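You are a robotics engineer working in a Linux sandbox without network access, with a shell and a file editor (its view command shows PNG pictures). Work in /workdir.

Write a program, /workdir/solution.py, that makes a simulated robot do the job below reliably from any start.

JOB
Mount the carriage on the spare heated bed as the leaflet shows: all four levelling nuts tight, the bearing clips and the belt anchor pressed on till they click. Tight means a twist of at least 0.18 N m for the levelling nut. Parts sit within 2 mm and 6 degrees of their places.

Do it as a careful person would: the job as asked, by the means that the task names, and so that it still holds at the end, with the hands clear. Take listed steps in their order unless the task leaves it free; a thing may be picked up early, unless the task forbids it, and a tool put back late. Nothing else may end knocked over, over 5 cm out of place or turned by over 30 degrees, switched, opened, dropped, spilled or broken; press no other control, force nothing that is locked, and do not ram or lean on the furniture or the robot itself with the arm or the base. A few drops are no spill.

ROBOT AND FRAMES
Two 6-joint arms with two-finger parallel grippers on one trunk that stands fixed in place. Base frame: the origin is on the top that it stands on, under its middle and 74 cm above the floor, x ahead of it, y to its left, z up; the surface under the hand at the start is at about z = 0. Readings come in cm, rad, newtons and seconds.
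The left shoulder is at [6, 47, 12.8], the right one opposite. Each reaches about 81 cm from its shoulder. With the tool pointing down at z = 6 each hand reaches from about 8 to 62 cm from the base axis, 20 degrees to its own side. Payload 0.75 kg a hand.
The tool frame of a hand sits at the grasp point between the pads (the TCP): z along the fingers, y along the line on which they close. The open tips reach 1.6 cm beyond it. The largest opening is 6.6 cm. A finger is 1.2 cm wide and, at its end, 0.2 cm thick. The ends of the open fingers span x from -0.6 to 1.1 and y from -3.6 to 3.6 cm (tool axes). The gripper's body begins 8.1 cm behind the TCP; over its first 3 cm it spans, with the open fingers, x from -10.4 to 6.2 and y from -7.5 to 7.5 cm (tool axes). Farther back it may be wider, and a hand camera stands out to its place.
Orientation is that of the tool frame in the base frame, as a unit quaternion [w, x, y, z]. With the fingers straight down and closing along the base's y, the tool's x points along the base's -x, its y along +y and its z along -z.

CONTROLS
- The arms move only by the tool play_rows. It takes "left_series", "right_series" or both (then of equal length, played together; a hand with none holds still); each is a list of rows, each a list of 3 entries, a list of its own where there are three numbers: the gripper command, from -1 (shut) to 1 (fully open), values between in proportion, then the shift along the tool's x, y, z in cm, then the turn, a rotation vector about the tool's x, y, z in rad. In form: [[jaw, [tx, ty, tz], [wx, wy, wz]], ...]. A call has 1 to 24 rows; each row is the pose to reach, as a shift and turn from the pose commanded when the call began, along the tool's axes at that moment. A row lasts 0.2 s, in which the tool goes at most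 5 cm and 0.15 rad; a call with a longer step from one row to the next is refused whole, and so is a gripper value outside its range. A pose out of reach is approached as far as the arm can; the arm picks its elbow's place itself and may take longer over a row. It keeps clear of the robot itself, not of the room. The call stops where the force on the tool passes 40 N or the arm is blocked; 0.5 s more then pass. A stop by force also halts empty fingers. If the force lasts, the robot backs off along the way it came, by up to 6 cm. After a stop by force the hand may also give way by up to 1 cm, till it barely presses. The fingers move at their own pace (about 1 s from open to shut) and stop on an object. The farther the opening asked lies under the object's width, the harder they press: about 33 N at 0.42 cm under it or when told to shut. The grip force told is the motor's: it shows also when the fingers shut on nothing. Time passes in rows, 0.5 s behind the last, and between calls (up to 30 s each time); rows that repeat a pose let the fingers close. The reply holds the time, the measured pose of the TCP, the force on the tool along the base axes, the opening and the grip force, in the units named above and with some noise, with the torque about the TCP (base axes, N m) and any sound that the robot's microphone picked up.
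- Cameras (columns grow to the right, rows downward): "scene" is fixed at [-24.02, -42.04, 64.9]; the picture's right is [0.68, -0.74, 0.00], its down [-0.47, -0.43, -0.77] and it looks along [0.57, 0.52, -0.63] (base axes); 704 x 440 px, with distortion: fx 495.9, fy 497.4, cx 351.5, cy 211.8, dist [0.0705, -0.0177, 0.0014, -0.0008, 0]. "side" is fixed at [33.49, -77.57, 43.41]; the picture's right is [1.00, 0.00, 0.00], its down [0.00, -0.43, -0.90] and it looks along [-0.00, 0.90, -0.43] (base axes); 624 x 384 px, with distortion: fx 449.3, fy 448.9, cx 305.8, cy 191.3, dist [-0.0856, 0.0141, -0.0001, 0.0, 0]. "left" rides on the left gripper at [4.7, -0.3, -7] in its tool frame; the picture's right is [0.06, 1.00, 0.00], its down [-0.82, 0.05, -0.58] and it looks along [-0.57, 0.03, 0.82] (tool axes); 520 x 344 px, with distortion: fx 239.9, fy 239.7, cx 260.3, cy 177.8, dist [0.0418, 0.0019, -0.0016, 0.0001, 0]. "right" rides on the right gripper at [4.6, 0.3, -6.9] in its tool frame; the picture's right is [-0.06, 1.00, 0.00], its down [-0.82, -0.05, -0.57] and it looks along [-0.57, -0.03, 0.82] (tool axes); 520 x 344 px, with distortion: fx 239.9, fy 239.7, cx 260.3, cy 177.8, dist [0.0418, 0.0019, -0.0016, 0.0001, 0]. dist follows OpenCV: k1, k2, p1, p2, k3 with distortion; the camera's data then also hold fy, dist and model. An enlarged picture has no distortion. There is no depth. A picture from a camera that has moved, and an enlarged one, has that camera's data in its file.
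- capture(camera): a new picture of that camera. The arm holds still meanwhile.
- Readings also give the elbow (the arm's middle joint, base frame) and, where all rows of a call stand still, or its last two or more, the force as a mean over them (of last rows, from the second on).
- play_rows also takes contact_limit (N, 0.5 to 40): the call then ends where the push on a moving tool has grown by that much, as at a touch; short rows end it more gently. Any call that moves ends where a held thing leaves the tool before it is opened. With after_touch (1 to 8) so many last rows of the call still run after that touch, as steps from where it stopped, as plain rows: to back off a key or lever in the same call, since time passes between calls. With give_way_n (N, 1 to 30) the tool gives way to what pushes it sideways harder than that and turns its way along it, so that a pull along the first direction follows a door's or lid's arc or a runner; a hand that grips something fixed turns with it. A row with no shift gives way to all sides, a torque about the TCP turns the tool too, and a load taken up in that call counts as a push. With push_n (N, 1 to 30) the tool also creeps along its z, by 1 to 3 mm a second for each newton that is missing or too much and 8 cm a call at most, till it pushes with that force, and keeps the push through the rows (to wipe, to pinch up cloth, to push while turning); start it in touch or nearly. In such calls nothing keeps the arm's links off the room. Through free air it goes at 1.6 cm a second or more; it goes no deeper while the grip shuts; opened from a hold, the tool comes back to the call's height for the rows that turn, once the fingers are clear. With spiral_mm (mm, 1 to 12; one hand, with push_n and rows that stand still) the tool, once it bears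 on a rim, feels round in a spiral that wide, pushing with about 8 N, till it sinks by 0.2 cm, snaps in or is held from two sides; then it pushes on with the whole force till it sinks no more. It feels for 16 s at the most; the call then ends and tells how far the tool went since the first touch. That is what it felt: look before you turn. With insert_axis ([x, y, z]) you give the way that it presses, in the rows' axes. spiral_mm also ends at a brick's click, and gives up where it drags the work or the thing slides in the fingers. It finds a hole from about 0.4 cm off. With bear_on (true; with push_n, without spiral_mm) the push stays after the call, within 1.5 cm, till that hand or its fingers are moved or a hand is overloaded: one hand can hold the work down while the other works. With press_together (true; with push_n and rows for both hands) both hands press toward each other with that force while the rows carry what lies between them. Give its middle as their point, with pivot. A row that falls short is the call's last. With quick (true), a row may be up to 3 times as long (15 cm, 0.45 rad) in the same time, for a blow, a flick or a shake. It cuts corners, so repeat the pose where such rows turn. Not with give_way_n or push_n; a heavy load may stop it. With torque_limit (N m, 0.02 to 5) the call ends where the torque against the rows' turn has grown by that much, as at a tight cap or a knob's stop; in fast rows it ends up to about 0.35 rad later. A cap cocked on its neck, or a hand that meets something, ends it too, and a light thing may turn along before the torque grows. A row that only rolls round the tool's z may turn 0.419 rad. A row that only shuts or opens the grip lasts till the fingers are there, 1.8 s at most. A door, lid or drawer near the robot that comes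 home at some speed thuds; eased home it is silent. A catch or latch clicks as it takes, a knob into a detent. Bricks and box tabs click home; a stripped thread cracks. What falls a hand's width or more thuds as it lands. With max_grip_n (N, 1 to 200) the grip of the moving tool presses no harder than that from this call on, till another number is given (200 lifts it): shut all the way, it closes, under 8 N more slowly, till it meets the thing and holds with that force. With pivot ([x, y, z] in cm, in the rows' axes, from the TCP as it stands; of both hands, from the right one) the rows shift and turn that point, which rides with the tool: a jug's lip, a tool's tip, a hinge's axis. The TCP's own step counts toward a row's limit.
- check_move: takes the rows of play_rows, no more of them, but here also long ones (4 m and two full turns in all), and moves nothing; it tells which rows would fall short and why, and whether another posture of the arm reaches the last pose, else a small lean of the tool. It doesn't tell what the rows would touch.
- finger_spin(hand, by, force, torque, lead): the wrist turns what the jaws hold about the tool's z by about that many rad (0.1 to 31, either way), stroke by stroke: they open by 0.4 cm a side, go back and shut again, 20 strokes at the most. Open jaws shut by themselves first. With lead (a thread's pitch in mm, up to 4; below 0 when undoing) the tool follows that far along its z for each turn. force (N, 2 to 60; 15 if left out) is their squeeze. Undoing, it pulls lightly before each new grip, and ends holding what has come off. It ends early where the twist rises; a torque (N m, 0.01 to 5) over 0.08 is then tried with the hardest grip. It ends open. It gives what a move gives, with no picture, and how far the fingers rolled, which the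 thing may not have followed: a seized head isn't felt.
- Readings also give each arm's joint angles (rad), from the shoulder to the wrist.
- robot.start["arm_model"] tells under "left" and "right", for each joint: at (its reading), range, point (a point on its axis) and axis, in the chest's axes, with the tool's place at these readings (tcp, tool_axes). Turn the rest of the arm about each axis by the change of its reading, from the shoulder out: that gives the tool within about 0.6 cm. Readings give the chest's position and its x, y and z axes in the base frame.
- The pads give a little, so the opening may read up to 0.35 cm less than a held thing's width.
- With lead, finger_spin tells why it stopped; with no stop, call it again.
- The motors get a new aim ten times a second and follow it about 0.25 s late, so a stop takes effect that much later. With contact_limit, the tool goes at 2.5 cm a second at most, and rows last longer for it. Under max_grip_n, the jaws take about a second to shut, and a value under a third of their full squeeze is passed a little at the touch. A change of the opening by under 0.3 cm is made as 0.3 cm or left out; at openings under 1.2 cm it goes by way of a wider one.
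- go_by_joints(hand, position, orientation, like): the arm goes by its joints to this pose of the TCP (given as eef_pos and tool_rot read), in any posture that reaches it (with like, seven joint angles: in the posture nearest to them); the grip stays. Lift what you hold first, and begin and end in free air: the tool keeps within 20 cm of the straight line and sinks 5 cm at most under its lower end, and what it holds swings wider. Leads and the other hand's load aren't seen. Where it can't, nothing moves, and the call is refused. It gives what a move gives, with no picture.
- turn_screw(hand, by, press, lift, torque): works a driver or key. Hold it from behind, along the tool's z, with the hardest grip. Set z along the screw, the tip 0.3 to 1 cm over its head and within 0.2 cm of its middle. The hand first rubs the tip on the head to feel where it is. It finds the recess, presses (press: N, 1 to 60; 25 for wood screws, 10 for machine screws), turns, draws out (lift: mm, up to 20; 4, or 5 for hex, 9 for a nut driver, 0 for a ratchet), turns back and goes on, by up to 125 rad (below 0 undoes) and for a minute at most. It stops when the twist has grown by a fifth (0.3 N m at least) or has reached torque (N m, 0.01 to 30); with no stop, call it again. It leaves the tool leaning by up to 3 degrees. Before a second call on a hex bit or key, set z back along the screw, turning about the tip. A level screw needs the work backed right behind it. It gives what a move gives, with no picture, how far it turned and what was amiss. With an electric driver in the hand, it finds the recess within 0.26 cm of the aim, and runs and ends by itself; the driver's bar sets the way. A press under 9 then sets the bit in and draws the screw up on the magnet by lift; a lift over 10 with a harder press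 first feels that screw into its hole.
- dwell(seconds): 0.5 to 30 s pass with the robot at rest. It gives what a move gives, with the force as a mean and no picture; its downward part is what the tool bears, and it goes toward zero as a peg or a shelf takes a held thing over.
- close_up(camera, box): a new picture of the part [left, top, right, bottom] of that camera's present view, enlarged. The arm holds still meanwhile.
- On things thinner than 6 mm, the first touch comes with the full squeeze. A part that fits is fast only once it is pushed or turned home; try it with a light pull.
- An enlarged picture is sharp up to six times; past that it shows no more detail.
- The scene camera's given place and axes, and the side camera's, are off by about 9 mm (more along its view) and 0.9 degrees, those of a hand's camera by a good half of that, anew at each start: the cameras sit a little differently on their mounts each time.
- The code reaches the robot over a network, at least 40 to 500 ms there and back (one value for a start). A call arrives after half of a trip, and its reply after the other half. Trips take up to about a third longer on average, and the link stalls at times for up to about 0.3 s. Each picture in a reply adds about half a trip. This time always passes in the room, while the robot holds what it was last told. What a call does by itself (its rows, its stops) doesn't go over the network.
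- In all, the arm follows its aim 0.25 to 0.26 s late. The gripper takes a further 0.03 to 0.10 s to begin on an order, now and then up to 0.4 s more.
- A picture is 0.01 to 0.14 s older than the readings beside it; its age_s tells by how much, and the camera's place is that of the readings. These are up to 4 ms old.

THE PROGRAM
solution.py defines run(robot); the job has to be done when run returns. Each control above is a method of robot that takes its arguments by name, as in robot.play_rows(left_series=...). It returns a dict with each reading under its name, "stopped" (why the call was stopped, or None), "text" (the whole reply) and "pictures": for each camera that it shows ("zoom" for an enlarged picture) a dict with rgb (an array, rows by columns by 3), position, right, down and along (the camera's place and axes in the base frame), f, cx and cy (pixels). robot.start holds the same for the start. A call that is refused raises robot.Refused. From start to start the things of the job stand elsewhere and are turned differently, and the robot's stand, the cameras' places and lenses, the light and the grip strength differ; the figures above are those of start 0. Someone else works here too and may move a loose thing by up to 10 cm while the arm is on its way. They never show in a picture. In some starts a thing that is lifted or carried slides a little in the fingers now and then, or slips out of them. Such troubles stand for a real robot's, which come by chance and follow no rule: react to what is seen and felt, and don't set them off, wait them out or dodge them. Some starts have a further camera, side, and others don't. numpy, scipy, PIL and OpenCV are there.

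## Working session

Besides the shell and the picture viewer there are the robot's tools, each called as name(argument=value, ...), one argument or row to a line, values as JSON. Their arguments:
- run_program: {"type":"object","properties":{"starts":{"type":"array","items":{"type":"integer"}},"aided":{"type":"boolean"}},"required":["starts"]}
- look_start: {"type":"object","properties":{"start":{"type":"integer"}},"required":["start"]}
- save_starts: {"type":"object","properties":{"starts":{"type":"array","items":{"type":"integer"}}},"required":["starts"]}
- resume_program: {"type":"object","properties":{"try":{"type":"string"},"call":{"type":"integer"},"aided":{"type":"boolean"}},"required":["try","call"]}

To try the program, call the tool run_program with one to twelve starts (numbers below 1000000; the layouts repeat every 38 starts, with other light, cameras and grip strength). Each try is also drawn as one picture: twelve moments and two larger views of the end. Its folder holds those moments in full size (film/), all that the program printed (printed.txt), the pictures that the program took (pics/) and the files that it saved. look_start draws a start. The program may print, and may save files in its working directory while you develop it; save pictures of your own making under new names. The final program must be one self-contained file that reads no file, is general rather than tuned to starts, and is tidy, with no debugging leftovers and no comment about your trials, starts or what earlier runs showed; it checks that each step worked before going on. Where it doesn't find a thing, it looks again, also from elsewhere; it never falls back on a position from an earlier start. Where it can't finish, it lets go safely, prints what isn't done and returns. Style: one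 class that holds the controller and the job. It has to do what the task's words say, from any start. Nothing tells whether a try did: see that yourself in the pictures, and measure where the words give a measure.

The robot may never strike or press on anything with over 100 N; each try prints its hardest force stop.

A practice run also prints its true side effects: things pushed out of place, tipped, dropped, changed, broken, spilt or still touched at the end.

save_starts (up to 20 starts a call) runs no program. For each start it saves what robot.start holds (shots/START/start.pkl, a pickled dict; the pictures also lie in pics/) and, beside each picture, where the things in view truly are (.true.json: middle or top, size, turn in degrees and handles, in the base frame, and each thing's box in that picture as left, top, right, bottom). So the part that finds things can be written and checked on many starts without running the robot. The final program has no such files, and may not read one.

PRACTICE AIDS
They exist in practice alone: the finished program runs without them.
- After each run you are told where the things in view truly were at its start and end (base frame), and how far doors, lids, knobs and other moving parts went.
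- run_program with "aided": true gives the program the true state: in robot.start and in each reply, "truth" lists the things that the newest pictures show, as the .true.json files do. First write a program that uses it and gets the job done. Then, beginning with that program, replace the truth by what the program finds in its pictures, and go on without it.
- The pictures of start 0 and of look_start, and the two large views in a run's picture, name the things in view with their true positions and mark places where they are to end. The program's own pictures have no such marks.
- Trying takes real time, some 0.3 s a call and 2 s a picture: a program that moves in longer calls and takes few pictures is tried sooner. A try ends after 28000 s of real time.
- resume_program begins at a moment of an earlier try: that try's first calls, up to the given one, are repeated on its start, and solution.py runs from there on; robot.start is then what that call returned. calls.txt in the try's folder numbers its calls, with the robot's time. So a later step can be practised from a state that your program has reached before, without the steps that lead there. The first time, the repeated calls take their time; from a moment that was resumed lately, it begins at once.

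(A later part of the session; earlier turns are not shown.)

run_program(
  starts=[278,279,280,281,282,283,284,285,286,287,288,289],
)

```text
start 278: the program ran to its end; ended at 2691 s after 1401 calls; force stops 0; side effects: none; picture: runs/059_start278/film.png
truly, at the start (base frame, cm): bed carriage middle [35.5, 48.4, 1.8], turned -72.0 degrees; silicone spacer middle [27.2, -22.8, 0.9], turned 72.0 degrees; linear bearing middle [41.8, 13.6, 0.7], turned 94.0 degrees; silicone spacer middle [19.4, -23.3, 0.9], turned -59.0 degrees; linear bearing middle [42.5, 3.4, 0.7], turned -31.0 degrees; silicone spacer middle [21.3, -0.5, 0.9], turned -42.0 degrees; linear bearing middle [23.1, -4.7, 0.7], turned -1.0 degrees; silicone spacer middle [42.8, -23.2, 0.9], turned -20.0 degrees; linear bearing middle [23.1, -16.9, 0.7], turned 153.0 degrees; levelling nut middle [40.7, -4.3, 0.5], turned 47.0 degrees; levelling nut middle [32.3, 2.4, 0.5], turned -179.0 degrees; levelling nut middle [11.5, -5.5, 0.5], turned 36.0 degrees; levelling nut middle [13.1, 16.4, 0.5], turned -153.0 degrees; bearing clip middle [4.5, -8.6, 1.0], turned 93.0 degrees; bearing clip middle [17.6, 7.1, 1.0], turned 166.0 degrees; bearing clip middle [53.1, -3.7, 1.0], turned -165.0 degrees
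truly, at the end (base frame, cm): bed carriage middle [29.7, 18.1, 3.5], turned -90.0 degrees; silicone spacer middle [37.2, 28.0, 2.0], turned 38.0 degrees; linear bearing middle [33.0, 23.4, 4.0], turned 90.0 degrees; silicone spacer middle [22.3, 28.1, 2.0], turned 24.0 degrees; linear bearing middle [26.3, 23.4, 4.0], turned -90.0 degrees; silicone spacer middle [37.2, 8.1, 2.0], turned 144.0 degrees; linear bearing middle [33.1, 12.9, 4.0], turned 90.0 degrees; silicone spacer middle [22.3, 8.1, 2.0], turned 8.0 degrees; linear bearing middle [26.3, 13.0, 4.0], turned 90.0 degrees; levelling nut middle [37.2, 28.1, 3.8], turned -47.0 degrees; levelling nut middle [22.2, 28.1, 3.8], turned 142.0 degrees; levelling nut middle [22.2, 8.1, 3.8], turned -36.0 degrees; levelling nut middle [37.2, 8.1, 3.8], turned -7.0 degrees; bearing clip middle [26.3, 12.9, 4.3], turned -90.0 degrees; bearing clip middle [26.3, 23.3, 4.3], turned 90.0 degrees; bearing clip middle [33.1, 23.3, 4.3], turned 90.0 degrees
press None stops None

start 279: the program ran to its end; ended at 2744 s after 1786 calls; force stops 2, the hardest at 40 N; side effects: none; picture: runs/059_start279/film.png
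truly, at the start (base frame, cm): bed carriage middle [25.1, 36.4, 1.5], turned 76.0 degrees; silicone spacer middle [51.8, 3.1, 0.9], turned 178.0 degrees; linear bearing middle [21.1, 15.2, 0.7], turned 141.0 degrees; silicone spacer middle [36.8, -33.3, 0.9], turned -143.0 degrees; linear bearing middle [46.7, -2.1, 0.7], turned 106.0 degrees; silicone spacer middle [42.4, -23.1, 0.9], turned -4.0 degrees; linear bearing middle [47.3, 3.0, 0.7], turned 130.0 degrees; silicone spacer middle [25.5, -9.1, 0.9], turned 115.0 degrees; linear bearing middle [56.0, -16.0, 0.7], turned -153.0 degrees; levelling nut middle [55.4, -24.2, 0.5], turned 176.0 degrees; levelling nut middle [48.7, -20.0, 0.5], turned -110.0 degrees; levelling nut middle [51.3, 9.2, 0.5], turned -73.0 degrees; levelling nut middle [47.8, -10.2, 0.5], turned -74.0 degrees; bearing clip middle [19.9, -26.2, 1.0], turned 25.0 degrees; bearing clip middle [30.0, -19.3, 1.0], turned -136.0 degrees; bearing clip middle [53.0, -3.8, 1.0], turned 162.0 degrees
truly, at the end (base frame, cm): bed carriage middle [34.8, 7.9, 3.5], turned 90.0 degrees; silicone spacer middle [27.3, 18.0, 2.0], turned 166.0 degrees; linear bearing middle [38.2, 2.7, 4.0], turned -89.0 degrees; linear bearing middle [38.2, 13.2, 4.0], turned -90.0 degrees; silicone spacer middle [42.3, 17.9, 2.0], turned 38.0 degrees; linear bearing middle [31.4, 13.2, 4.0], turned 90.0 degrees; silicone spacer middle [27.3, -2.0, 2.0], turned 127.0 degrees; linear bearing middle [31.4, 2.7, 4.0], turned -90.0 degrees; levelling nut middle [27.3, -2.0, 3.8], turned 173.0 degrees; levelling nut middle [42.3, 17.9, 3.8], turned -126.0 degrees; levelling nut middle [27.3, 18.0, 3.8], turned -117.0 degrees; levelling nut middle [42.3, -2.1, 3.8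], turned -76.0 degrees; bearing clip middle [38.2, 2.7, 4.3], turned -90.0 degrees; bearing clip middle [31.4, 2.7, 4.3], turned 90.0 degrees; bearing clip middle [38.2, 13.1, 4.3], turned 90.0 degrees; bearing clip middle [31.4, 13.1, 4.3], turned -91.0 degrees
press None stops 2, the hardest at 40 N

start 280: the program ran to its end; ended at 3708 s after 2216 calls; force stops 0; side effects: none; picture: runs/059_start280/film.png
truly, at the start (base frame, cm): bed carriage middle [32.1, 42.6, 1.7], turned -56.0 degrees; silicone spacer middle [17.2, -9.0, 0.9], turned 95.0 degrees; linear bearing middle [46.8, -8.7, 0.7], turned 173.0 degrees; silicone spacer middle [49.9, 2.7, 0.9], turned 10.0 degrees; linear bearing middle [38.7, -24.4, 1.0], turned -112.0 degrees; silicone spacer middle [11.3, -1.3, 0.9], turned -88.0 degrees; linear bearing middle [17.3, -13.5, 0.7], turned 39.0 degrees; silicone spacer middle [31.2, -19.3, 0.9], turned -125.0 degrees; linear bearing middle [42.7, -7.6, 0.7], turned 174.0 degrees; levelling nut middle [52.0, 15.6, 0.5], turned 85.0 degrees; levelling nut middle [51.4, 8.3, 0.5], turned 44.0 degrees; levelling nut middle [43.6, -19.8, 0.5], turned -105.0 degrees; levelling nut middle [28.4, -26.1, 0.5], turned 115.0 degrees; bearing clip middle [59.6, -26.5, 1.0], turned 20.0 degrees; bearing clip middle [17.7, -30.2, 1.0], turned 20.0 degrees; bearing clip middle [51.5, -10.6, 1.0], turned -68.0 degrees
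truly, at the end (base frame, cm): bed carriage middle [34.7, 8.1, 3.5], turned -90.0 degrees; silicone spacer middle [27.2, 18.1, 2.0], turned 99.0 degrees; linear bearing middle [31.3, 3.0, 4.0], turned -90.0 degrees; silicone spacer middle [42.2, 18.0, 2.0], turned -52.0 degrees; linear bearing middle [31.2, 13.4, 4.0], turned -90.0 degrees; silicone spacer middle [27.2, -2.0, 2.0], turned -16.0 degrees; linear bearing middle [38.0, 2.9, 4.1], turned 90.0 degrees; silicone spacer middle [42.2, -2.0, 2.0], turned -68.0 degrees; linear bearing middle [38.0, 13.4, 4.0], turned -90.0 degrees; levelling nut middle [27.2, 18.1, 3.8], turned 83.0 degrees; levelling nut middle [42.2, -1.9, 3.8], turned -4.0 degrees; levelling nut middle [27.2, -1.9, 3.8], turned -136.0 degrees; levelling nut middle [42.2, 18.1, 3.8], turned -66.0 degrees; bearing clip middle [31.3, 2.9, 4.3], turned 90.0 degrees; bearing clip middle [31.3, 13.3, 4.3], turned 90.0 degrees; bearing clip middle [38.1, 13.3, 4.3], turned -90.0 degrees
press None stops None

start 281: the program ran to its end; ended at 3259 s after 1779 calls; force stops 1, the hardest at 40 N; side effects: none; picture: runs/059_start281/film.png
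truly, at the start (base frame, cm): bed carriage middle [41.7, 32.8, 1.8], turned -175.0 degrees; silicone spacer middle [41.4, -18.8, 0.9], turned -46.0 degrees; linear bearing middle [42.3, -24.4, 0.7], turned 51.0 degrees; silicone spacer middle [25.0, -11.5, 0.9], turned 174.0 degrees; linear bearing middle [21.3, -6.6, 0.7], turned -148.0 degrees; silicone spacer middle [21.7, 19.9, 0.9], turned 51.0 degrees; linear bearing middle [59.0, -17.1, 0.7], turned 50.0 degrees; silicone spacer middle [52.5, -25.7, 0.9], turned -66.0 degrees; linear bearing middle [28.4, -8.3, 0.7], turned -9.0 degrees; levelling nut middle [49.8, -7.4, 0.5], turned -45.0 degrees; levelling nut middle [51.9, -0.1, 0.5], turned -65.0 degrees; levelling nut middle [52.0, 8.5, 0.5], turned 111.0 degrees; levelling nut middle [43.8, -10.8, 0.5], turned 95.0 degrees; bearing clip middle [30.2, -29.7, 1.0], turned 57.0 degrees; bearing clip middle [22.3, -20.3, 1.0], turned 40.0 degrees; bearing clip middle [15.5, 15.6, 1.0], turned -160.0 degrees
truly, at the end (base frame, cm): bed carriage middle [34.7, 8.1, 3.5], turned 90.0 degrees; silicone spacer middle [42.3, 18.1, 2.0], turned -53.0 degrees; linear bearing middle [31.2, 2.9, 4.0], turned 90.0 degrees; silicone spacer middle [27.2, -1.9, 2.0], turned 172.0 degrees; linear bearing middle [38.0, 3.0, 4.0], turned 90.0 degrees; silicone spacer middle [27.3, 18.0, 2.0], turned 51.0 degrees; linear bearing middle [38.0, 13.4, 4.0], turned -90.0 degrees; silicone spacer middle [42.3, -1.9, 2.0], turned -34.0 degrees; linear bearing middle [31.3, 13.4, 4.0], turned 90.0 degrees; levelling nut middle [27.2, -1.9, 3.8], turned -54.0 degrees; levelling nut middle [42.2, 18.1, 3.8], turned -101.0 degrees; levelling nut middle [27.2, 18.1, 3.8],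 turned 62.0 degrees; levelling nut middle [42.2, -1.9, 3.8], turned 94.0 degrees; bearing clip middle [38.1, 13.3, 4.3], turned 90.0 degrees; bearing clip middle [31.3, 2.9, 4.3], turned 90.0 degrees; bearing clip middle [38.1, 2.9, 4.3], turned 90.0 degrees
press None stops 1, the hardest at 40 N

start 282: the program ran to its end; ended at 3158 s after 1884 calls; force stops 0; side effects: none; picture: runs/059_start282/film.png
truly, at the start (base frame, cm): bed carriage middle [29.4, 36.9, 1.6], turned -4.0 degrees; silicone spacer middle [49.2, 6.2, 0.9], turned 170.0 degrees; linear bearing middle [51.9, 10.7, 0.7], turned 96.0 degrees; silicone spacer middle [16.8, 12.5, 0.9], turned 142.0 degrees; linear bearing middle [19.8, -7.0, 0.7], turned -88.0 degrees; silicone spacer middle [21.6, 17.2, 0.9], turned 40.0 degrees; linear bearing middle [28.3, -14.6, 0.7], turned -75.0 degrees; silicone spacer middle [50.6, -31.4, 0.9], turned 91.0 degrees; linear bearing middle [50.8, -9.2, 0.7], turned 176.0 degrees; levelling nut middle [14.0, -27.5, 0.5], turned -6.0 degrees; levelling nut middle [51.7, 17.1, 0.5], turned 7.0 degrees; levelling nut middle [49.7, -18.2, 0.5], turned 123.0 degrees; levelling nut middle [43.6, -10.8, 0.5], turned 15.0 degrees; bearing clip middle [24.0, -31.3, 1.0], turned 40.0 degrees; bearing clip middle [12.5, -13.2, 1.0], turned 34.0 degrees; bearing clip middle [55.4, -19.8, 1.0], turned -32.0 degrees
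truly, at the end (base frame, cm): bed carriage middle [34.7, 8.1, 3.5], turned -90.0 degrees; silicone spacer middle [42.2, 18.1, 2.0], turned 89.0 degrees; linear bearing middle [31.3, 13.4, 4.0], turned 90.0 degrees; silicone spacer middle [27.3, 18.0, 2.0], turned 140.0 degrees; linear bearing middle [38.1, 3.0, 4.0], turned 90.0 degrees; silicone spacer middle [27.2, -1.9, 2.0], turned 169.0 degrees; linear bearing middle [31.3, 2.9, 4.0], turned -90.0 degrees; silicone spacer middle [42.2, -2.0, 2.0], turned 143.0 degrees; linear bearing middle [38.1, 13.3, 4.0], turned -90.0 degrees; levelling nut middle [27.2, -1.9, 3.8], turned -52.0 degrees; levelling nut middle [27.2, 18.1, 3.8], turned -6.0 degrees; levelling nut middle [42.2, -1.9, 3.8], turned 133.0 degrees; levelling nut middle [42.2, 18.1, 3.8], turned 52.0 degrees; bearing clip middle [31.3, 13.3, 4.3], turned -90.0 degrees; bearing clip middle [38.1, 2.9, 4.3], turned -91.0 degrees; bearing clip middle [31.3, 2.9, 4.3], turned 90.0 degrees
press None stops None

start 283: the program ran to its end; ended at 2556 s after 1548 calls; force stops 0; side effects: none; picture: runs/059_start283/film.png
truly, at the start (base frame, cm): bed carriage middle [30.5, 46.7, 1.8], turned -147.0 degrees; silicone spacer middle [49.4, -0.9, 0.9], turned -156.0 degrees; linear bearing middle [24.7, -26.6, 0.7], turned -130.0 degrees; silicone spacer middle [33.9, -2.9, 0.9], turned 115.0 degrees; linear bearing middle [46.0, 3.3, 0.7], turned 180.0 degrees; silicone spacer middle [11.2, -18.7, 0.9], turned 9.0 degrees; linear bearing middle [21.9, -21.3, 0.7], turned 165.0 degrees; silicone spacer middle [44.3, -12.6, 0.9], turned -113.0 degrees; linear bearing middle [53.4, -19.8, 0.7], turned 168.0 degrees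; levelling nut middle [39.7, -3.1, 0.5], turned -79.0 degrees; levelling nut middle [22.5, -5.2, 0.5], turned -150.0 degrees; levelling nut middle [37.9, -15.4, 0.5], turned 1.0 degrees; levelling nut middle [44.4, 11.2, 0.5], turned -165.0 degrees; bearing clip middle [47.4, 21.9, 1.0], turned -15.0 degrees; bearing clip middle [59.0, -12.9, 1.0], turned 35.0 degrees; bearing clip middle [38.3, -10.5, 1.0], turned 134.0 degrees
truly, at the end (base frame, cm): bed carriage middle [29.7, 13.1, 3.5], turned 90.0 degrees; silicone spacer middle [22.3, 23.1, 2.0], turned 0.0 degrees; linear bearing middle [26.3, 18.4, 4.0], turned -90.0 degrees; silicone spacer middle [37.2, 3.1, 2.0], turned 147.0 degrees; linear bearing middle [33.0, 8.0, 4.0], turned 90.0 degrees; silicone spacer middle [22.3, 3.0, 2.0], turned -6.0 degrees; linear bearing middle [33.1, 18.3, 4.0], turned -90.0 degrees; linear bearing middle [26.2, 7.9, 4.0], turned -90.0 degrees; levelling nut middle [37.2, 23.1, 3.8], turned 171.0 degrees; levelling nut middle [22.2, 23.1, 3.8], turned -175.0 degrees; levelling nut middle [22.2, 3.1, 3.8], turned -32.0 degrees; levelling nut middle [37.2, 3.1, 3.8], turned -22.0 degrees; bearing clip middle [26.3, 18.3, 4.3], turned 90.0 degrees; bearing clip middle [33.1, 18.3, 4.3], turned 90.0 degrees; bearing clip middle [26.3, 7.9, 4.3], turned -90.0 degrees; bearing clip middle [33.1, 7.9, 4.3], turned 89.0 degrees
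press None stops None

start 284: the program ran to its end; ended at 3776 s after 2370 calls; force stops 0; side effects: none; picture: runs/059_start284/film.png
truly, at the start (base frame, cm): bed carriage middle [30.1, 41.5, 1.8], turned -139.0 degrees; silicone spacer middle [14.0, 0.4, 0.9], turned 163.0 degrees; linear bearing middle [49.0, 14.3, 0.7], turned -92.0 degrees; silicone spacer middle [17.9, 0.7, 0.9], turned -2.0 degrees; linear bearing middle [22.5, -19.6, 0.7], turned 73.0 degrees; silicone spacer middle [22.9, -28.2, 0.9], turned -115.0 degrees; linear bearing middle [59.7, -13.0, 0.7], turned -78.0 degrees; silicone spacer middle [48.3, -29.7, 0.9], turned -87.0 degrees; linear bearing middle [30.0, -12.3, 0.7], turned -83.0 degrees; levelling nut middle [38.7, -7.7, 0.5], turned -90.0 degrees; levelling nut middle [45.0, -10.5, 0.5], turned 150.0 degrees; levelling nut middle [46.6, -19.7, 0.5], turned -140.0 degrees; levelling nut middle [52.0, 1.4, 0.5], turned -24.0 degrees; bearing clip middle [28.3, -22.4, 1.0], turned -43.0 degrees; bearing clip middle [53.6, -16.7, 1.0], turned -132.0 degrees; bearing clip middle [11.1, 7.1, 1.0], turned -146.0 degrees
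truly, at the end (base frame, cm): bed carriage middle [34.7, 8.1, 3.5], turned -90.0 degrees; silicone spacer middle [27.3, -2.0, 2.0], turned 141.0 degrees; linear bearing middle [38.1, 2.9, 4.0], turned 90.0 degrees; silicone spacer middle [27.3, 18.0, 2.0], turned 7.0 degrees; linear bearing middle [31.2, 13.3, 4.0], turned 90.0 degrees; silicone spacer middle [42.2, -2.0, 2.0], turned -80.0 degrees; linear bearing middle [38.1, 13.3, 4.0], turned -90.0 degrees; linear bearing middle [31.2, 2.8, 4.0], turned -90.0 degrees; levelling nut middle [27.2, -2.0, 3.8], turned -133.0 degrees; levelling nut middle [42.2, -2.0, 3.8], turned 143.0 degrees; levelling nut middle [27.2, 18.0, 3.8], turned 60.0 degrees; levelling nut middle [42.2, 18.0, 3.8], turned -130.0 degrees; bearing clip middle [31.3, 13.3, 4.3], turned 90.0 degrees; bearing clip middle [38.1, 13.3, 4.3], turned -90.0 degrees; bearing clip middle [38.1, 2.9, 4.3], turned 90.0 degrees; bearing clip middle [31.3, 2.9, 4.3], turned -90.0 degrees
press None stops None

start 285: the program ran to its end; ended at 1001 s after 628 calls; force stops 1, the hardest at 40 N; side effects: none; picture: runs/059_start285/film.png
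truly, at the start (base frame, cm): bed carriage middle [39.7, 41.3, 1.8], turned 70.0 degrees; silicone spacer middle [7.3, -21.5, 0.9], turned -152.0 degrees; linear bearing middle [18.6, -13.9, 0.7], turned -106.0 degrees; silicone spacer middle [43.1, -25.3, 0.9], turned 154.0 degrees; linear bearing middle [53.4, -8.0, 0.7], turned -134.0 degrees; silicone spacer middle [30.4, -18.8, 0.9], turned 88.0 degrees; linear bearing middle [42.0, -29.2, 0.7], turned 77.0 degrees; silicone spacer middle [19.7, 13.9, 0.9], turned -145.0 degrees; linear bearing middle [48.3, 6.4, 0.7], turned -6.0 degrees; levelling nut middle [14.9, 3.9, 0.5], turned -150.0 degrees; levelling nut middle [29.6, -12.0, 0.5], turned 63.0 degrees; levelling nut middle [51.3, -13.8, 0.5], turned 143.0 degrees; levelling nut middle [50.7, 0.4, 0.5], turned -38.0 degrees; bearing clip middle [44.9, -17.9, 1.0], turned 102.0 degrees; bearing clip middle [21.5, 2.6, 1.0], turned 10.0 degrees; bearing clip middle [14.3, -28.0, 1.0], turned 146.0 degrees
truly, at the end (base frame, cm): bed carriage middle [34.6, 7.5, 3.9], turned -92.0 degrees; silicone spacer middle [42.3, 17.1, 2.0], turned 126.0 degrees; linear bearing middle [18.6, -13.9, 0.7], turned -106.0 degrees; silicone spacer middle [41.8, -2.7, 2.6], turned -158.0 degrees; linear bearing middle [53.4, -8.0, 0.7], turned -134.0 degrees; silicone spacer middle [26.8, -2.4, 2.7], turned 98.0 degrees; linear bearing middle [42.0, -29.2, 0.7], turned 77.0 degrees; silicone spacer middle [27.3, 17.6, 2.2], turned -124.0 degrees; linear bearing middle [48.3, 6.4, 0.7], turned -6.0 degrees; levelling nut middle [17.3, -2.2, 0.5], turned -150.0 degrees; levelling nut middle [29.6, -12.0, 0.5], turned 63.0 degrees; levelling nut middle [41.8, -2.7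, 4.8], turned 180.0 degrees; levelling nut middle [50.7, 0.4, 0.5], turned -38.0 degrees; bearing clip middle [44.9, -17.9, 1.0], turned 102.0 degrees; bearing clip middle [21.5, 2.6, 1.0], turned 10.0 degrees; bearing clip middle [14.3, -28.0, 1.0], turned 146.0 degrees
Not done: a nut stays loose on its stud. Still to be mounted: nut, nut, nut, nut, bearing, bearing, bearing, bearing, clip, clip, clip, clip, anchor.
press None stops 1, the hardest at 40 N

start 286: the program ran to its end; ended at 2982 s after 1775 calls; force stops 0; side effects: none; picture: runs/059_start286/film.png
truly, at the start (base frame, cm): bed carriage middle [26.9, 38.3, 1.7], turned -120.0 degrees; silicone spacer middle [18.2, -21.9, 0.9], turned -116.0 degrees; linear bearing middle [16.2, 2.8, 0.7], turned 64.0 degrees; silicone spacer middle [43.8, -24.3, 0.9], turned -161.0 degrees; linear bearing middle [51.9, 10.8, 0.7], turned -84.0 degrees; silicone spacer middle [17.8, -2.9, 0.9], turned -94.0 degrees; linear bearing middle [39.9, -7.3, 0.7], turned 102.0 degrees; silicone spacer middle [57.3, -21.3, 0.9], turned 112.0 degrees; linear bearing middle [24.4, -21.5, 0.7], turned -91.0 degrees; levelling nut middle [29.5, -22.6, 0.5], turned 95.0 degrees; levelling nut middle [46.1, -8.4, 0.5], turned 101.0 degrees; levelling nut middle [51.0, 4.7, 0.5], turned 8.0 degrees; levelling nut middle [48.2, -19.0, 0.5], turned -8.0 degrees; bearing clip middle [20.7, 12.1, 1.0], turned -127.0 degrees; bearing clip middle [52.5, -11.7, 1.0], turned 118.0 degrees; bearing clip middle [51.8, -31.1, 1.0], turned 145.0 degrees
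truly, at the end (base frame, cm): bed carriage middle [34.7, 8.1, 3.5], turned 90.0 degrees; silicone spacer middle [27.2, -2.0, 2.0], turned -101.0 degrees; linear bearing middle [38.1, 2.9, 4.0], turned -90.0 degrees; silicone spacer middle [27.2, 18.1, 2.0], turned -67.0 degrees; linear bearing middle [31.3, 13.3, 4.0], turned -90.0 degrees; silicone spacer middle [42.3, -2.0, 2.0], turned -83.0 degrees; linear bearing middle [31.3, 3.0, 4.0], turned 90.0 degrees; silicone spacer middle [42.2, 18.1, 2.0], turned 128.0 degrees; linear bearing middle [38.1, 13.4, 4.0], turned -90.0 degrees; levelling nut middle [27.3, -1.9, 3.8], turned 77.0 degrees; levelling nut middle [42.3, -1.9, 3.8], turned 71.0 degrees; levelling nut middle [27.3, 18.1, 3.8], turned -47.0 degrees; levelling nut middle [42.3, 18.1, 3.8], turned -25.0 degrees; bearing clip middle [38.1, 13.3, 4.3], turned 90.0 degrees; bearing clip middle [31.3, 2.9, 4.3], turned 90.0 degrees; bearing clip middle [31.3, 13.3, 4.3], turned -90.0 degrees
press None stops None

start 287: the program ran to its end; ended at 2254 s after 1453 calls; force stops 0; side effects: none; picture: runs/059_start287/film.png
truly, at the start (base frame, cm): bed carriage middle [40.1, 55.3, 1.5], turned -99.0 degrees; silicone spacer middle [22.0, 2.0, 0.9], turned -3.0 degrees; linear bearing middle [38.5, 2.2, 0.7], turned -134.0 degrees; silicone spacer middle [19.9, -14.4, 0.9], turned 162.0 degrees; linear bearing middle [29.6, -3.6, 0.7], turned -146.0 degrees; silicone spacer middle [34.5, -22.9, 0.9], turned 93.0 degrees; linear bearing middle [5.7, 5.5, 0.7], turned -142.0 degrees; silicone spacer middle [49.4, -8.7, 0.9], turned 173.0 degrees; linear bearing middle [44.6, -21.0, 0.7], turned 50.0 degrees; levelling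 nut middle [51.5, 12.1, 0.5], turned -66.0 degrees; levelling nut middle [52.6, 1.6, 0.5], turned 132.0 degrees; levelling nut middle [50.4, 33.5, 0.5], turned 39.0 degrees; levelling nut middle [7.4, -8.0, 0.5], turned 27.0 degrees; bearing clip middle [22.3, 34.0, 1.0], turned 26.0 degrees; bearing clip middle [61.4, -14.0, 1.0], turned -154.0 degrees; bearing clip middle [47.3, -2.5, 1.0], turned 93.0 degrees
truly, at the end (base frame, cm): bed carriage middle [34.7, 18.1, 3.5], turned -90.0 degrees; silicone spacer middle [42.3, 8.1, 2.0], turned -174.0 degrees; linear bearing middle [38.1, 13.0, 4.0], turned 90.0 degrees; silicone spacer middle [27.2, 28.1, 2.0], turned -173.0 degrees; linear bearing middle [31.2, 23.3, 4.0], turned -90.0 degrees; silicone spacer middle [42.2, 28.0, 2.0], turned 81.0 degrees; silicone spacer middle [27.3, 8.1, 2.0], turned 174.0 degrees; linear bearing middle [31.2, 13.0, 4.0], turned -90.0 degrees; levelling nut middle [27.2, 28.1, 3.8], turned -91.0 degrees; levelling nut middle [42.2, 28.1, 3.8], turned 12.0 degrees; levelling nut middle [42.3, 8.1, 3.8], turned 159.0 degrees; levelling nut middle [27.3, 8.1, 3.8], turned -37.0 degrees; bearing clip middle [31.3, 23.3, 4.3], turned 90.0 degrees; bearing clip middle [38.1, 23.3, 4.3], turned 90.0 degrees; bearing clip middle [31.3, 12.9, 4.3], turned -90.0 degrees; bearing clip middle [38.1, 12.9, 4.3], turned -90.0 degrees
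press None stops None

start 288: the program ran to its end; ended at 2811 s after 1773 calls; force stops 0; side effects: none; picture: runs/059_start288/film.png
truly, at the start (base frame, cm): bed carriage middle [32.6, 36.8, 1.9], turned -177.0 degrees; silicone spacer middle [47.6, 5.2, 0.9], turned -112.0 degrees; linear bearing middle [51.2, 10.0, 0.7], turned -87.0 degrees; silicone spacer middle [20.2, 10.1, 0.9], turned 174.0 degrees; linear bearing middle [13.6, 1.6, 0.7], turned -168.0 degrees; silicone spacer middle [37.1, -31.9, 0.9], turned 88.0 degrees; linear bearing middle [24.9, -11.8, 0.7], turned -103.0 degrees; silicone spacer middle [53.7, -20.1, 0.9], turned 75.0 degrees; linear bearing middle [50.7, 0.9, 0.7], turned 152.0 degrees; levelling nut middle [20.1, -23.8, 0.5], turned -8.0 degrees; levelling nut middle [30.1, -27.2, 0.5], turned -94.0 degrees; levelling nut middle [42.3, -19.7, 0.5], turned 179.0 degrees; levelling nut middle [29.4, -18.8, 0.5], turned 101.0 degrees; bearing clip middle [43.8, -9.0, 1.0], turned -6.0 degrees; bearing clip middle [67.1, -16.9, 1.0], turned 178.0 degrees; bearing clip middle [31.5, -32.7, 1.0], turned 14.0 degrees
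truly, at the end (base frame, cm): bed carriage middle [34.7, 8.0, 3.5], turned 90.0 degrees; silicone spacer middle [27.3, 18.0, 2.0], turned -113.0 degrees; linear bearing middle [31.3, 13.3, 4.0], turned 90.0 degrees; silicone spacer middle [42.2, -1.9, 2.0], turned -162.0 degrees; linear bearing middle [38.1, 2.8, 4.0], turned -90.0 degrees; silicone spacer middle [42.2, 18.0, 2.0], turned 84.0 degrees; linear bearing middle [31.2, 2.8, 4.0], turned -90.0 degrees; silicone spacer middle [27.2, -1.9, 2.0], turned 108.0 degrees; linear bearing middle [38.1, 13.3, 4.0], turned 90.0 degrees; levelling nut middle [27.2, -1.9, 3.8], turned -38.0 degrees; levelling nut middle [42.2, 18.1, 3.8], turned -159.0 degrees; levelling nut middle [27.2, 18.1, 3.8], turned -179.0 degrees; levelling nut middle [42.2, -1.9, 3.8], turned 103.0 degrees; bearing clip middle [38.1, 2.8, 4.3], turned -90.0 degrees; bearing clip middle [38.1, 13.2, 4.3], turned -90.0 degrees; bearing clip middle [31.3, 13.2, 4.3], turned 90.0 degrees
press None stops None

start 289: the program ran to its end; ended at 2628 s after 1606 calls; force stops 0; side effects: none; picture: runs/059_start289/film.png
truly, at the start (base frame, cm): bed carriage middle [43.3, 42.1, 1.7], turned 97.0 degrees; silicone spacer middle [27.7, 23.4, 0.9], turned 27.0 degrees; linear bearing middle [23.7, 13.7, 0.7], turned 16.0 degrees; silicone spacer middle [55.0, -0.1, 0.9], turned 11.0 degrees; linear bearing middle [44.1, -30.5, 0.7], turned -62.0 degrees; silicone spacer middle [29.8, -21.0, 0.9], turned -101.0 degrees; linear bearing middle [16.1, 6.7, 0.7], turned 26.0 degrees; silicone spacer middle [20.3, -20.5, 0.9], turned 31.0 degrees; linear bearing middle [47.4, -14.8, 0.7], turned 59.0 degrees;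 levelling nut middle [53.0, -19.4, 0.5], turned -70.0 degrees; levelling nut middle [49.1, 13.5, 0.5], turned 94.0 degrees; levelling nut middle [49.5, -8.2, 0.5], turned 139.0 degrees; levelling nut middle [25.7, -11.1, 0.5], turned 178.0 degrees; bearing clip middle [42.3, -22.5, 1.0], turned 1.0 degrees; bearing clip middle [19.7, -24.4, 1.0], turned 20.0 degrees; bearing clip middle [47.3, -20.4, 1.0], turned 83.0 degrees
truly, at the end (base frame, cm): bed carriage middle [34.7, 8.0, 3.5], turned 90.0 degrees; silicone spacer middle [27.3, 18.0, 2.0], turned 27.0 degrees; linear bearing middle [38.1, 13.3, 4.0], turned 90.0 degrees; silicone spacer middle [42.2, 18.0, 2.0], turned -6.0 degrees; linear bearing middle [31.3, 2.8, 4.0], turned 90.0 degrees; silicone spacer middle [27.3, -2.0, 2.0], turned -98.0 degrees; linear bearing middle [38.2, 2.8, 4.0], turned -90.0 degrees; silicone spacer middle [42.3, -1.9, 2.0], turned 68.0 degrees; linear bearing middle [31.3, 13.3, 4.0], turned 89.0 degrees; levelling nut middle [42.2, 18.1, 3.8], turned -121.0 degrees; levelling nut middle [27.2, 18.1, 3.8], turned 47.0 degrees; levelling nut middle [42.2, -1.9, 3.8], turned 143.0 degrees; levelling nut middle [27.2, -1.9, 3.8], turned 142.0 degrees; bearing clip middle [38.1, 13.2, 4.3], turned -90.0 degrees; bearing clip middle [31.3, 2.9, 4.3], turned -90.0 degrees; bearing clip middle [38.1, 2.8, 4.3], turned 89.0 degrees
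press None stops None
```

```bash
cd /workdir; grep -n '== fitted' runs/059_start285/dev.txt | tail -3; awk -F'[][ ]' '$2>=470' runs/059_start285/dev.txt | grep -v -E '^\S+ \S+   (trim|feel)|held ' | cut -c1-210 | head -90
```

```text
70:[183 319s] == fitted spacer
115:[262 438s] == fitted spacer
134:[303 505s] == fitted carriage
[477 783s] picked nut [53.72 -4.87  0.07] [0.43 0.   2.08] 3.18 right (-20, 0) [0. 0. 0.] [-0.07  0.01  0.02]
[482 792s] gauge 0.69/103 [-0.29  0.25  0.11 -0.32  0.75 -1.65] [ 0.38 -0.    2.04] [13.14 13.54]
[485 795s] gauge 0.69/108 [-0.39  0.28  0.07  0.03 -0.1  -1.49] [ 0.39 -0.01  1.99] [12.93 13.5 ]
[486 795s] gauge 0.35/36 [-0.38  0.34  0.08  0.02 -0.1  -1.5 ] [0.38 0.   1.99] [13.02 13.44]
[493 807s] stop 1.98 [0. 0.] [-0.67 -0.06 -1.86]
[496 810s] gauge 0.76/149 [-0.61  0.26  0.31  0.02  1.15 -1.26] [ 0.4  -0.01  1.97] [12.95 13.46]
[497 810s] gauge 0.72/92 [-0.59  0.29  0.35 -0.    1.19 -1.29] [0.37 0.   2.  ] [13.13 13.27]
[502 819s] stop 0.91 [-0.04  0.  ] [-0.21  0.09 -0.89]
[511 830s] sight nut 0.43/81 [-0.3   0.66  0.45  0.36 -3.92 -0.03]
[513 832s] sight nut 0.09/25 [ 0.02  0.04 -0.1   0.05  0.77 -0.  ]
[515 835s] sight nut 0.95/122 [-0.74  0.56  0.89  0.53  0.76 -1.67]
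[515 835s] misfit nut 0.83/254 [-0.03 -0.01  0.41  0.1  -0.62  0.  ]
[525 853s] sight nut 0.07/20 [ 0.02 -0.04  0.41 -0.01 -0.34 -0.  ]
[529 859s] sight nut 0.08/23 [-0.08 -0.03  0.4  -1.3   0.27  0.  ]
[533 864s] sight nut 0.06/18 [-0.11  0.12  0.44  0.01 -0.24 -0.  ]
[537 870s] sight nut 0.07/22 [-0.05 -0.01  0.41 -1.1  -0.06 -0.  ]
[541 876s] sight nut 0.06/17 [-0.1   0.09  0.45 -0.11  0.22  0.  ]
[545 881s] sight nut 0.07/21 [-0.08 -0.03  0.41 -1.65  0.25  0.  ]
[548 886s] sight nut 0.09/15 [-0.06  0.14  0.05  0.32 -0.21  0.  ]
[550 889s] sight nut 0.09/22 [ 0.04  0.02 -0.03 -0.77  0.16  0.  ]
[552 891s] sight nut 0.85/113 [-0.73  0.6   0.87  0.72  1.5  -1.44]
[552 891s] misfit nut 0.90/284 [-0.05  0.06  0.27  0.2  -0.17  0.  ]
[561 903s] sight nut 0.07/20 [-0.07  0.08  0.49 -0.12  0.14  0.  ]
[565 908s] sight nut 0.06/19 [-0.02 -0.06  0.42 -0.04 -0.02 -0.  ]
[569 914s] sight nut 0.06/18 [-0.05 -0.04  0.53 -0.52  0.92  0.  ]
[573 919s] sight nut 0.08/23 [-0.12  0.09  0.46 -0.79  0.11  0.  ]
[577 925s] sight nut 0.07/20 [-0.08  0.08  0.44  0.37 -0.09  0.  ]
[581 930s] sight nut 0.07/21 [ 0.02 -0.06  0.52 -0.45  0.51  0.  ]
[584 935s] sight nut 0.07/13 [-0.06 -0.1   0.01  0.21 -0.09  0.  ]
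[586 938s] sight nut 0.09/27 [ 0.02 -0.03  0.09 -0.54  0.98  0.  ]
[588 940s] sight nut 0.54/74 [-0.76  0.71  0.5  -0.43  0.65 -1.43]
[588 940s] misfit nut 0.59/166 [-0.12  0.11  0.2  -0.54  0.05  0.  ]
[597 952s] sight nut 0.07/21 [-0.12  0.07  0.44 -0.59  0.4   0.  ]
[601 957s] sight nut 0.07/22 [-0.13  0.13  0.49 -0.35  0.35  0.  ]
[605 962s] sight nut 0.07/22 [-0.1   0.05  0.47 -0.5   0.5   0.  ]
[609 968s] sight nut 0.06/17 [-0.09 -0.01  0.46 -0.57  0.55  0.  ]
[613 973s] sight nut 0.07/23 [-0.07 -0.02  0.43 -0.6   0.36  0.  ]
[617 978s] sight nut 0.06/19 [-0.09  0.1   0.44 -0.23  0.02  0.  ]
[620 984s] sight nut 0.08/14 [-0.01 -0.19  0.02 -0.09  0.16  0.  ]
[622 986s] sight nut 0.08/22 [ 0.02  0.02  0.04  0.43 -0.01  0.  ]
[624 988s] sight nut 0.63/76 [-0.76  0.68  0.53  0.11  0.99 -1.45]
[624 988s] misfit nut 0.76/212 [-0.1   0.11  0.13 -0.34 -0.11  0.  ]
[624 988s] Traceback (most recent call last):
RuntimeError: a nut stays loose on its stud
```

```bash
cd /workdir && for s in $(seq 278 289); do echo "== $s: $(grep -c 'fitted' runs/059_start$s/dev.txt) fitted; $(grep -oE 'SLIP|AMISS \w+|SET ASIDE \w+|SEARCH \w+|ASTRAY|missed|RIDING|FALLEN \w+|DRAG |NO ROOM' runs/059_start$s/dev.txt | sort | uniq -c | tr -s ' \n' ' ')"; done; grep -h SLIP runs/059_start2*/dev.txt
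```

```text
== 278: 18 fitted; 
== 279: 18 fitted;  1 ASTRAY 2 SLIP 
== 280: 18 fitted;  4 AMISS nut 4 SET ASIDE nut 
== 281: 18 fitted;  1 ASTRAY 
== 282: 18 fitted;  2 AMISS nut 2 SET ASIDE nut 
== 283: 18 fitted;  1 SET ASIDE spacer 
== 284: 18 fitted;  6 AMISS nut 1 SEARCH nut 6 SET ASIDE nut 
== 285: 5 fitted;  2 AMISS nut 2 SET ASIDE nut 1 SLIP 
== 286: 18 fitted;  1 SEARCH clip 1 SLIP 
== 287: 18 fitted;  1 SEARCH bearing 
== 288: 18 fitted; 
== 289: 18 fitted; 
[296 472s] SLIP the carriage has slipped out of the left hand
[317 505s] SLIP the carriage has slipped out of the left hand
[427 696s] SLIP the nut has slipped out of the right hand
[298 522s] SLIP the carriage has slipped out of the left hand
```

```bash
cd /workdir && awk -F'[][ ]' '$2>=264 && $2<=478' runs/059_start285/dev.txt | grep -v -E '^\S+ \S+   (trim|feel)|held ' | cut -c1-200 | head -70
```

```text
[280 467s] picked carriage [40.89 40.84  1.69] [0.34 0.   1.74] 0.94 left (0, 0) [0. 0. 0.] [ 0.02 -0.02  0.02]
[289 488s] gauge 1.00/43 [ 0.    0.08  0.04  0.02 -0.08  0.18] [0.38 0.02 1.83] [ 0.13 -0.36]
[292 491s] gauge 0.98/41 [ 0.    0.05  0.01  0.02 -0.03  0.15] [0.38 0.03 1.83] [ 0.09 -0.35]
[295 496s] stop 1.37 [0. 0.] [ 0.06 -0.04 -1.37]
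[303 505s] sight carriage 0.91/297 [ 0.08  0.13 -0.06 -0.01 -0.08  0.21]
[303 505s] misfit carriage 1.00/11 [ 0.03  0.13 -0.05 -0.03 -0.05  0.18]
[303 505s] == fitted carriage
[321 538s] picked nut [15.55  3.83  0.13] [0.34 0.   2.08] 3.18 right (-10, 0) [ 0.  0. -0.] [-0.02 -0.05  0.09]
[326 546s] gauge 0.73/130 [-0.12  0.14  0.16  0.19  0.29  0.15] [ 0.4  -0.    2.05] [2.45 9.37]
[329 550s] gauge 0.77/146 [-0.04  0.16  0.05  0.12  0.13  0.21] [ 0.41 -0.    2.04] [2.42 9.17]
[330 550s] gauge 0.70/84 [-0.02  0.17  0.06  0.1   0.14  0.21] [0.36 0.   2.09] [2.38 8.74]
[340 567s] stop 0.82 [0. 0.] [-0.06  0.04 -0.82]
[348 577s] sight nut 0.98/185 [-0.12  0.11  0.51 -0.35 -0.57 -0.21]
[348 577s] misfit nut 0.58/115 [ 0.09  0.14  0.08 -0.16 -1.1  -0.  ]
[348 577s] AMISS nut
[354 586s] picked nut [42.8  -2.54  3.37] [0.45 0.   2.14] 3.18 right (-10, 0) [ 0.  0. -0.] [0.05 0.05 0.18]
[355 588s] SET ASIDE nut
[385 635s] picked nut [ 51.61 -14.5    0.06] [0.24 0.   2.07] 3.25 right (-10, 0) [0. 0. 0.] [-0.08 -0.16  0.07]
[390 643s] gauge 0.78/139 [ 0.01  0.15  0.06 -0.03 -0.05 -0.2 ] [0.23 0.01 2.13] [8.48 4.48]
[393 647s] gauge 0.84/142 [-0.02  0.16  0.08  0.71  0.1  -0.24] [0.24 0.01 2.1 ] [8.29 4.31]
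[394 647s] gauge 0.76/64 [-0.01  0.18  0.07  0.71  0.1  -0.21] [0.21 0.01 2.12] [7.83 4.34]
[401 660s] stop 0.68 [0. 0.] [-0.05 -0.01 -0.68]
[408 668s] sight nut 0.97/189 [-0.12  0.1   0.53 -0.22 -0.58 -0.19]
[408 668s] misfit nut 0.56/108 [ 0.07  0.13  0.1  -0.15 -1.13 -0.  ]
[408 668s] AMISS nut
[423 689s] picked nut [42.74 -2.59  3.29] [0.09 0.   2.08] 3.22 right (-10, 0) [0. 0. 0.] [-0.15 -0.28  0.05]
[424 691s] SET ASIDE nut
[426 695s] NOTE play_rows {'stopped': 'stopped in row 8 (right hand): the force on the tool passed its limit at 40 N (the readings are from after the stop); the commanded pose is now the measured one'
[427 696s] SLIP the nut has slipped out of the right hand
[477 783s] picked nut [53.72 -4.87  0.07] [0.43 0.   2.08] 3.18 right (-20, 0) [0. 0. 0.] [-0.07  0.01  0.02]
```

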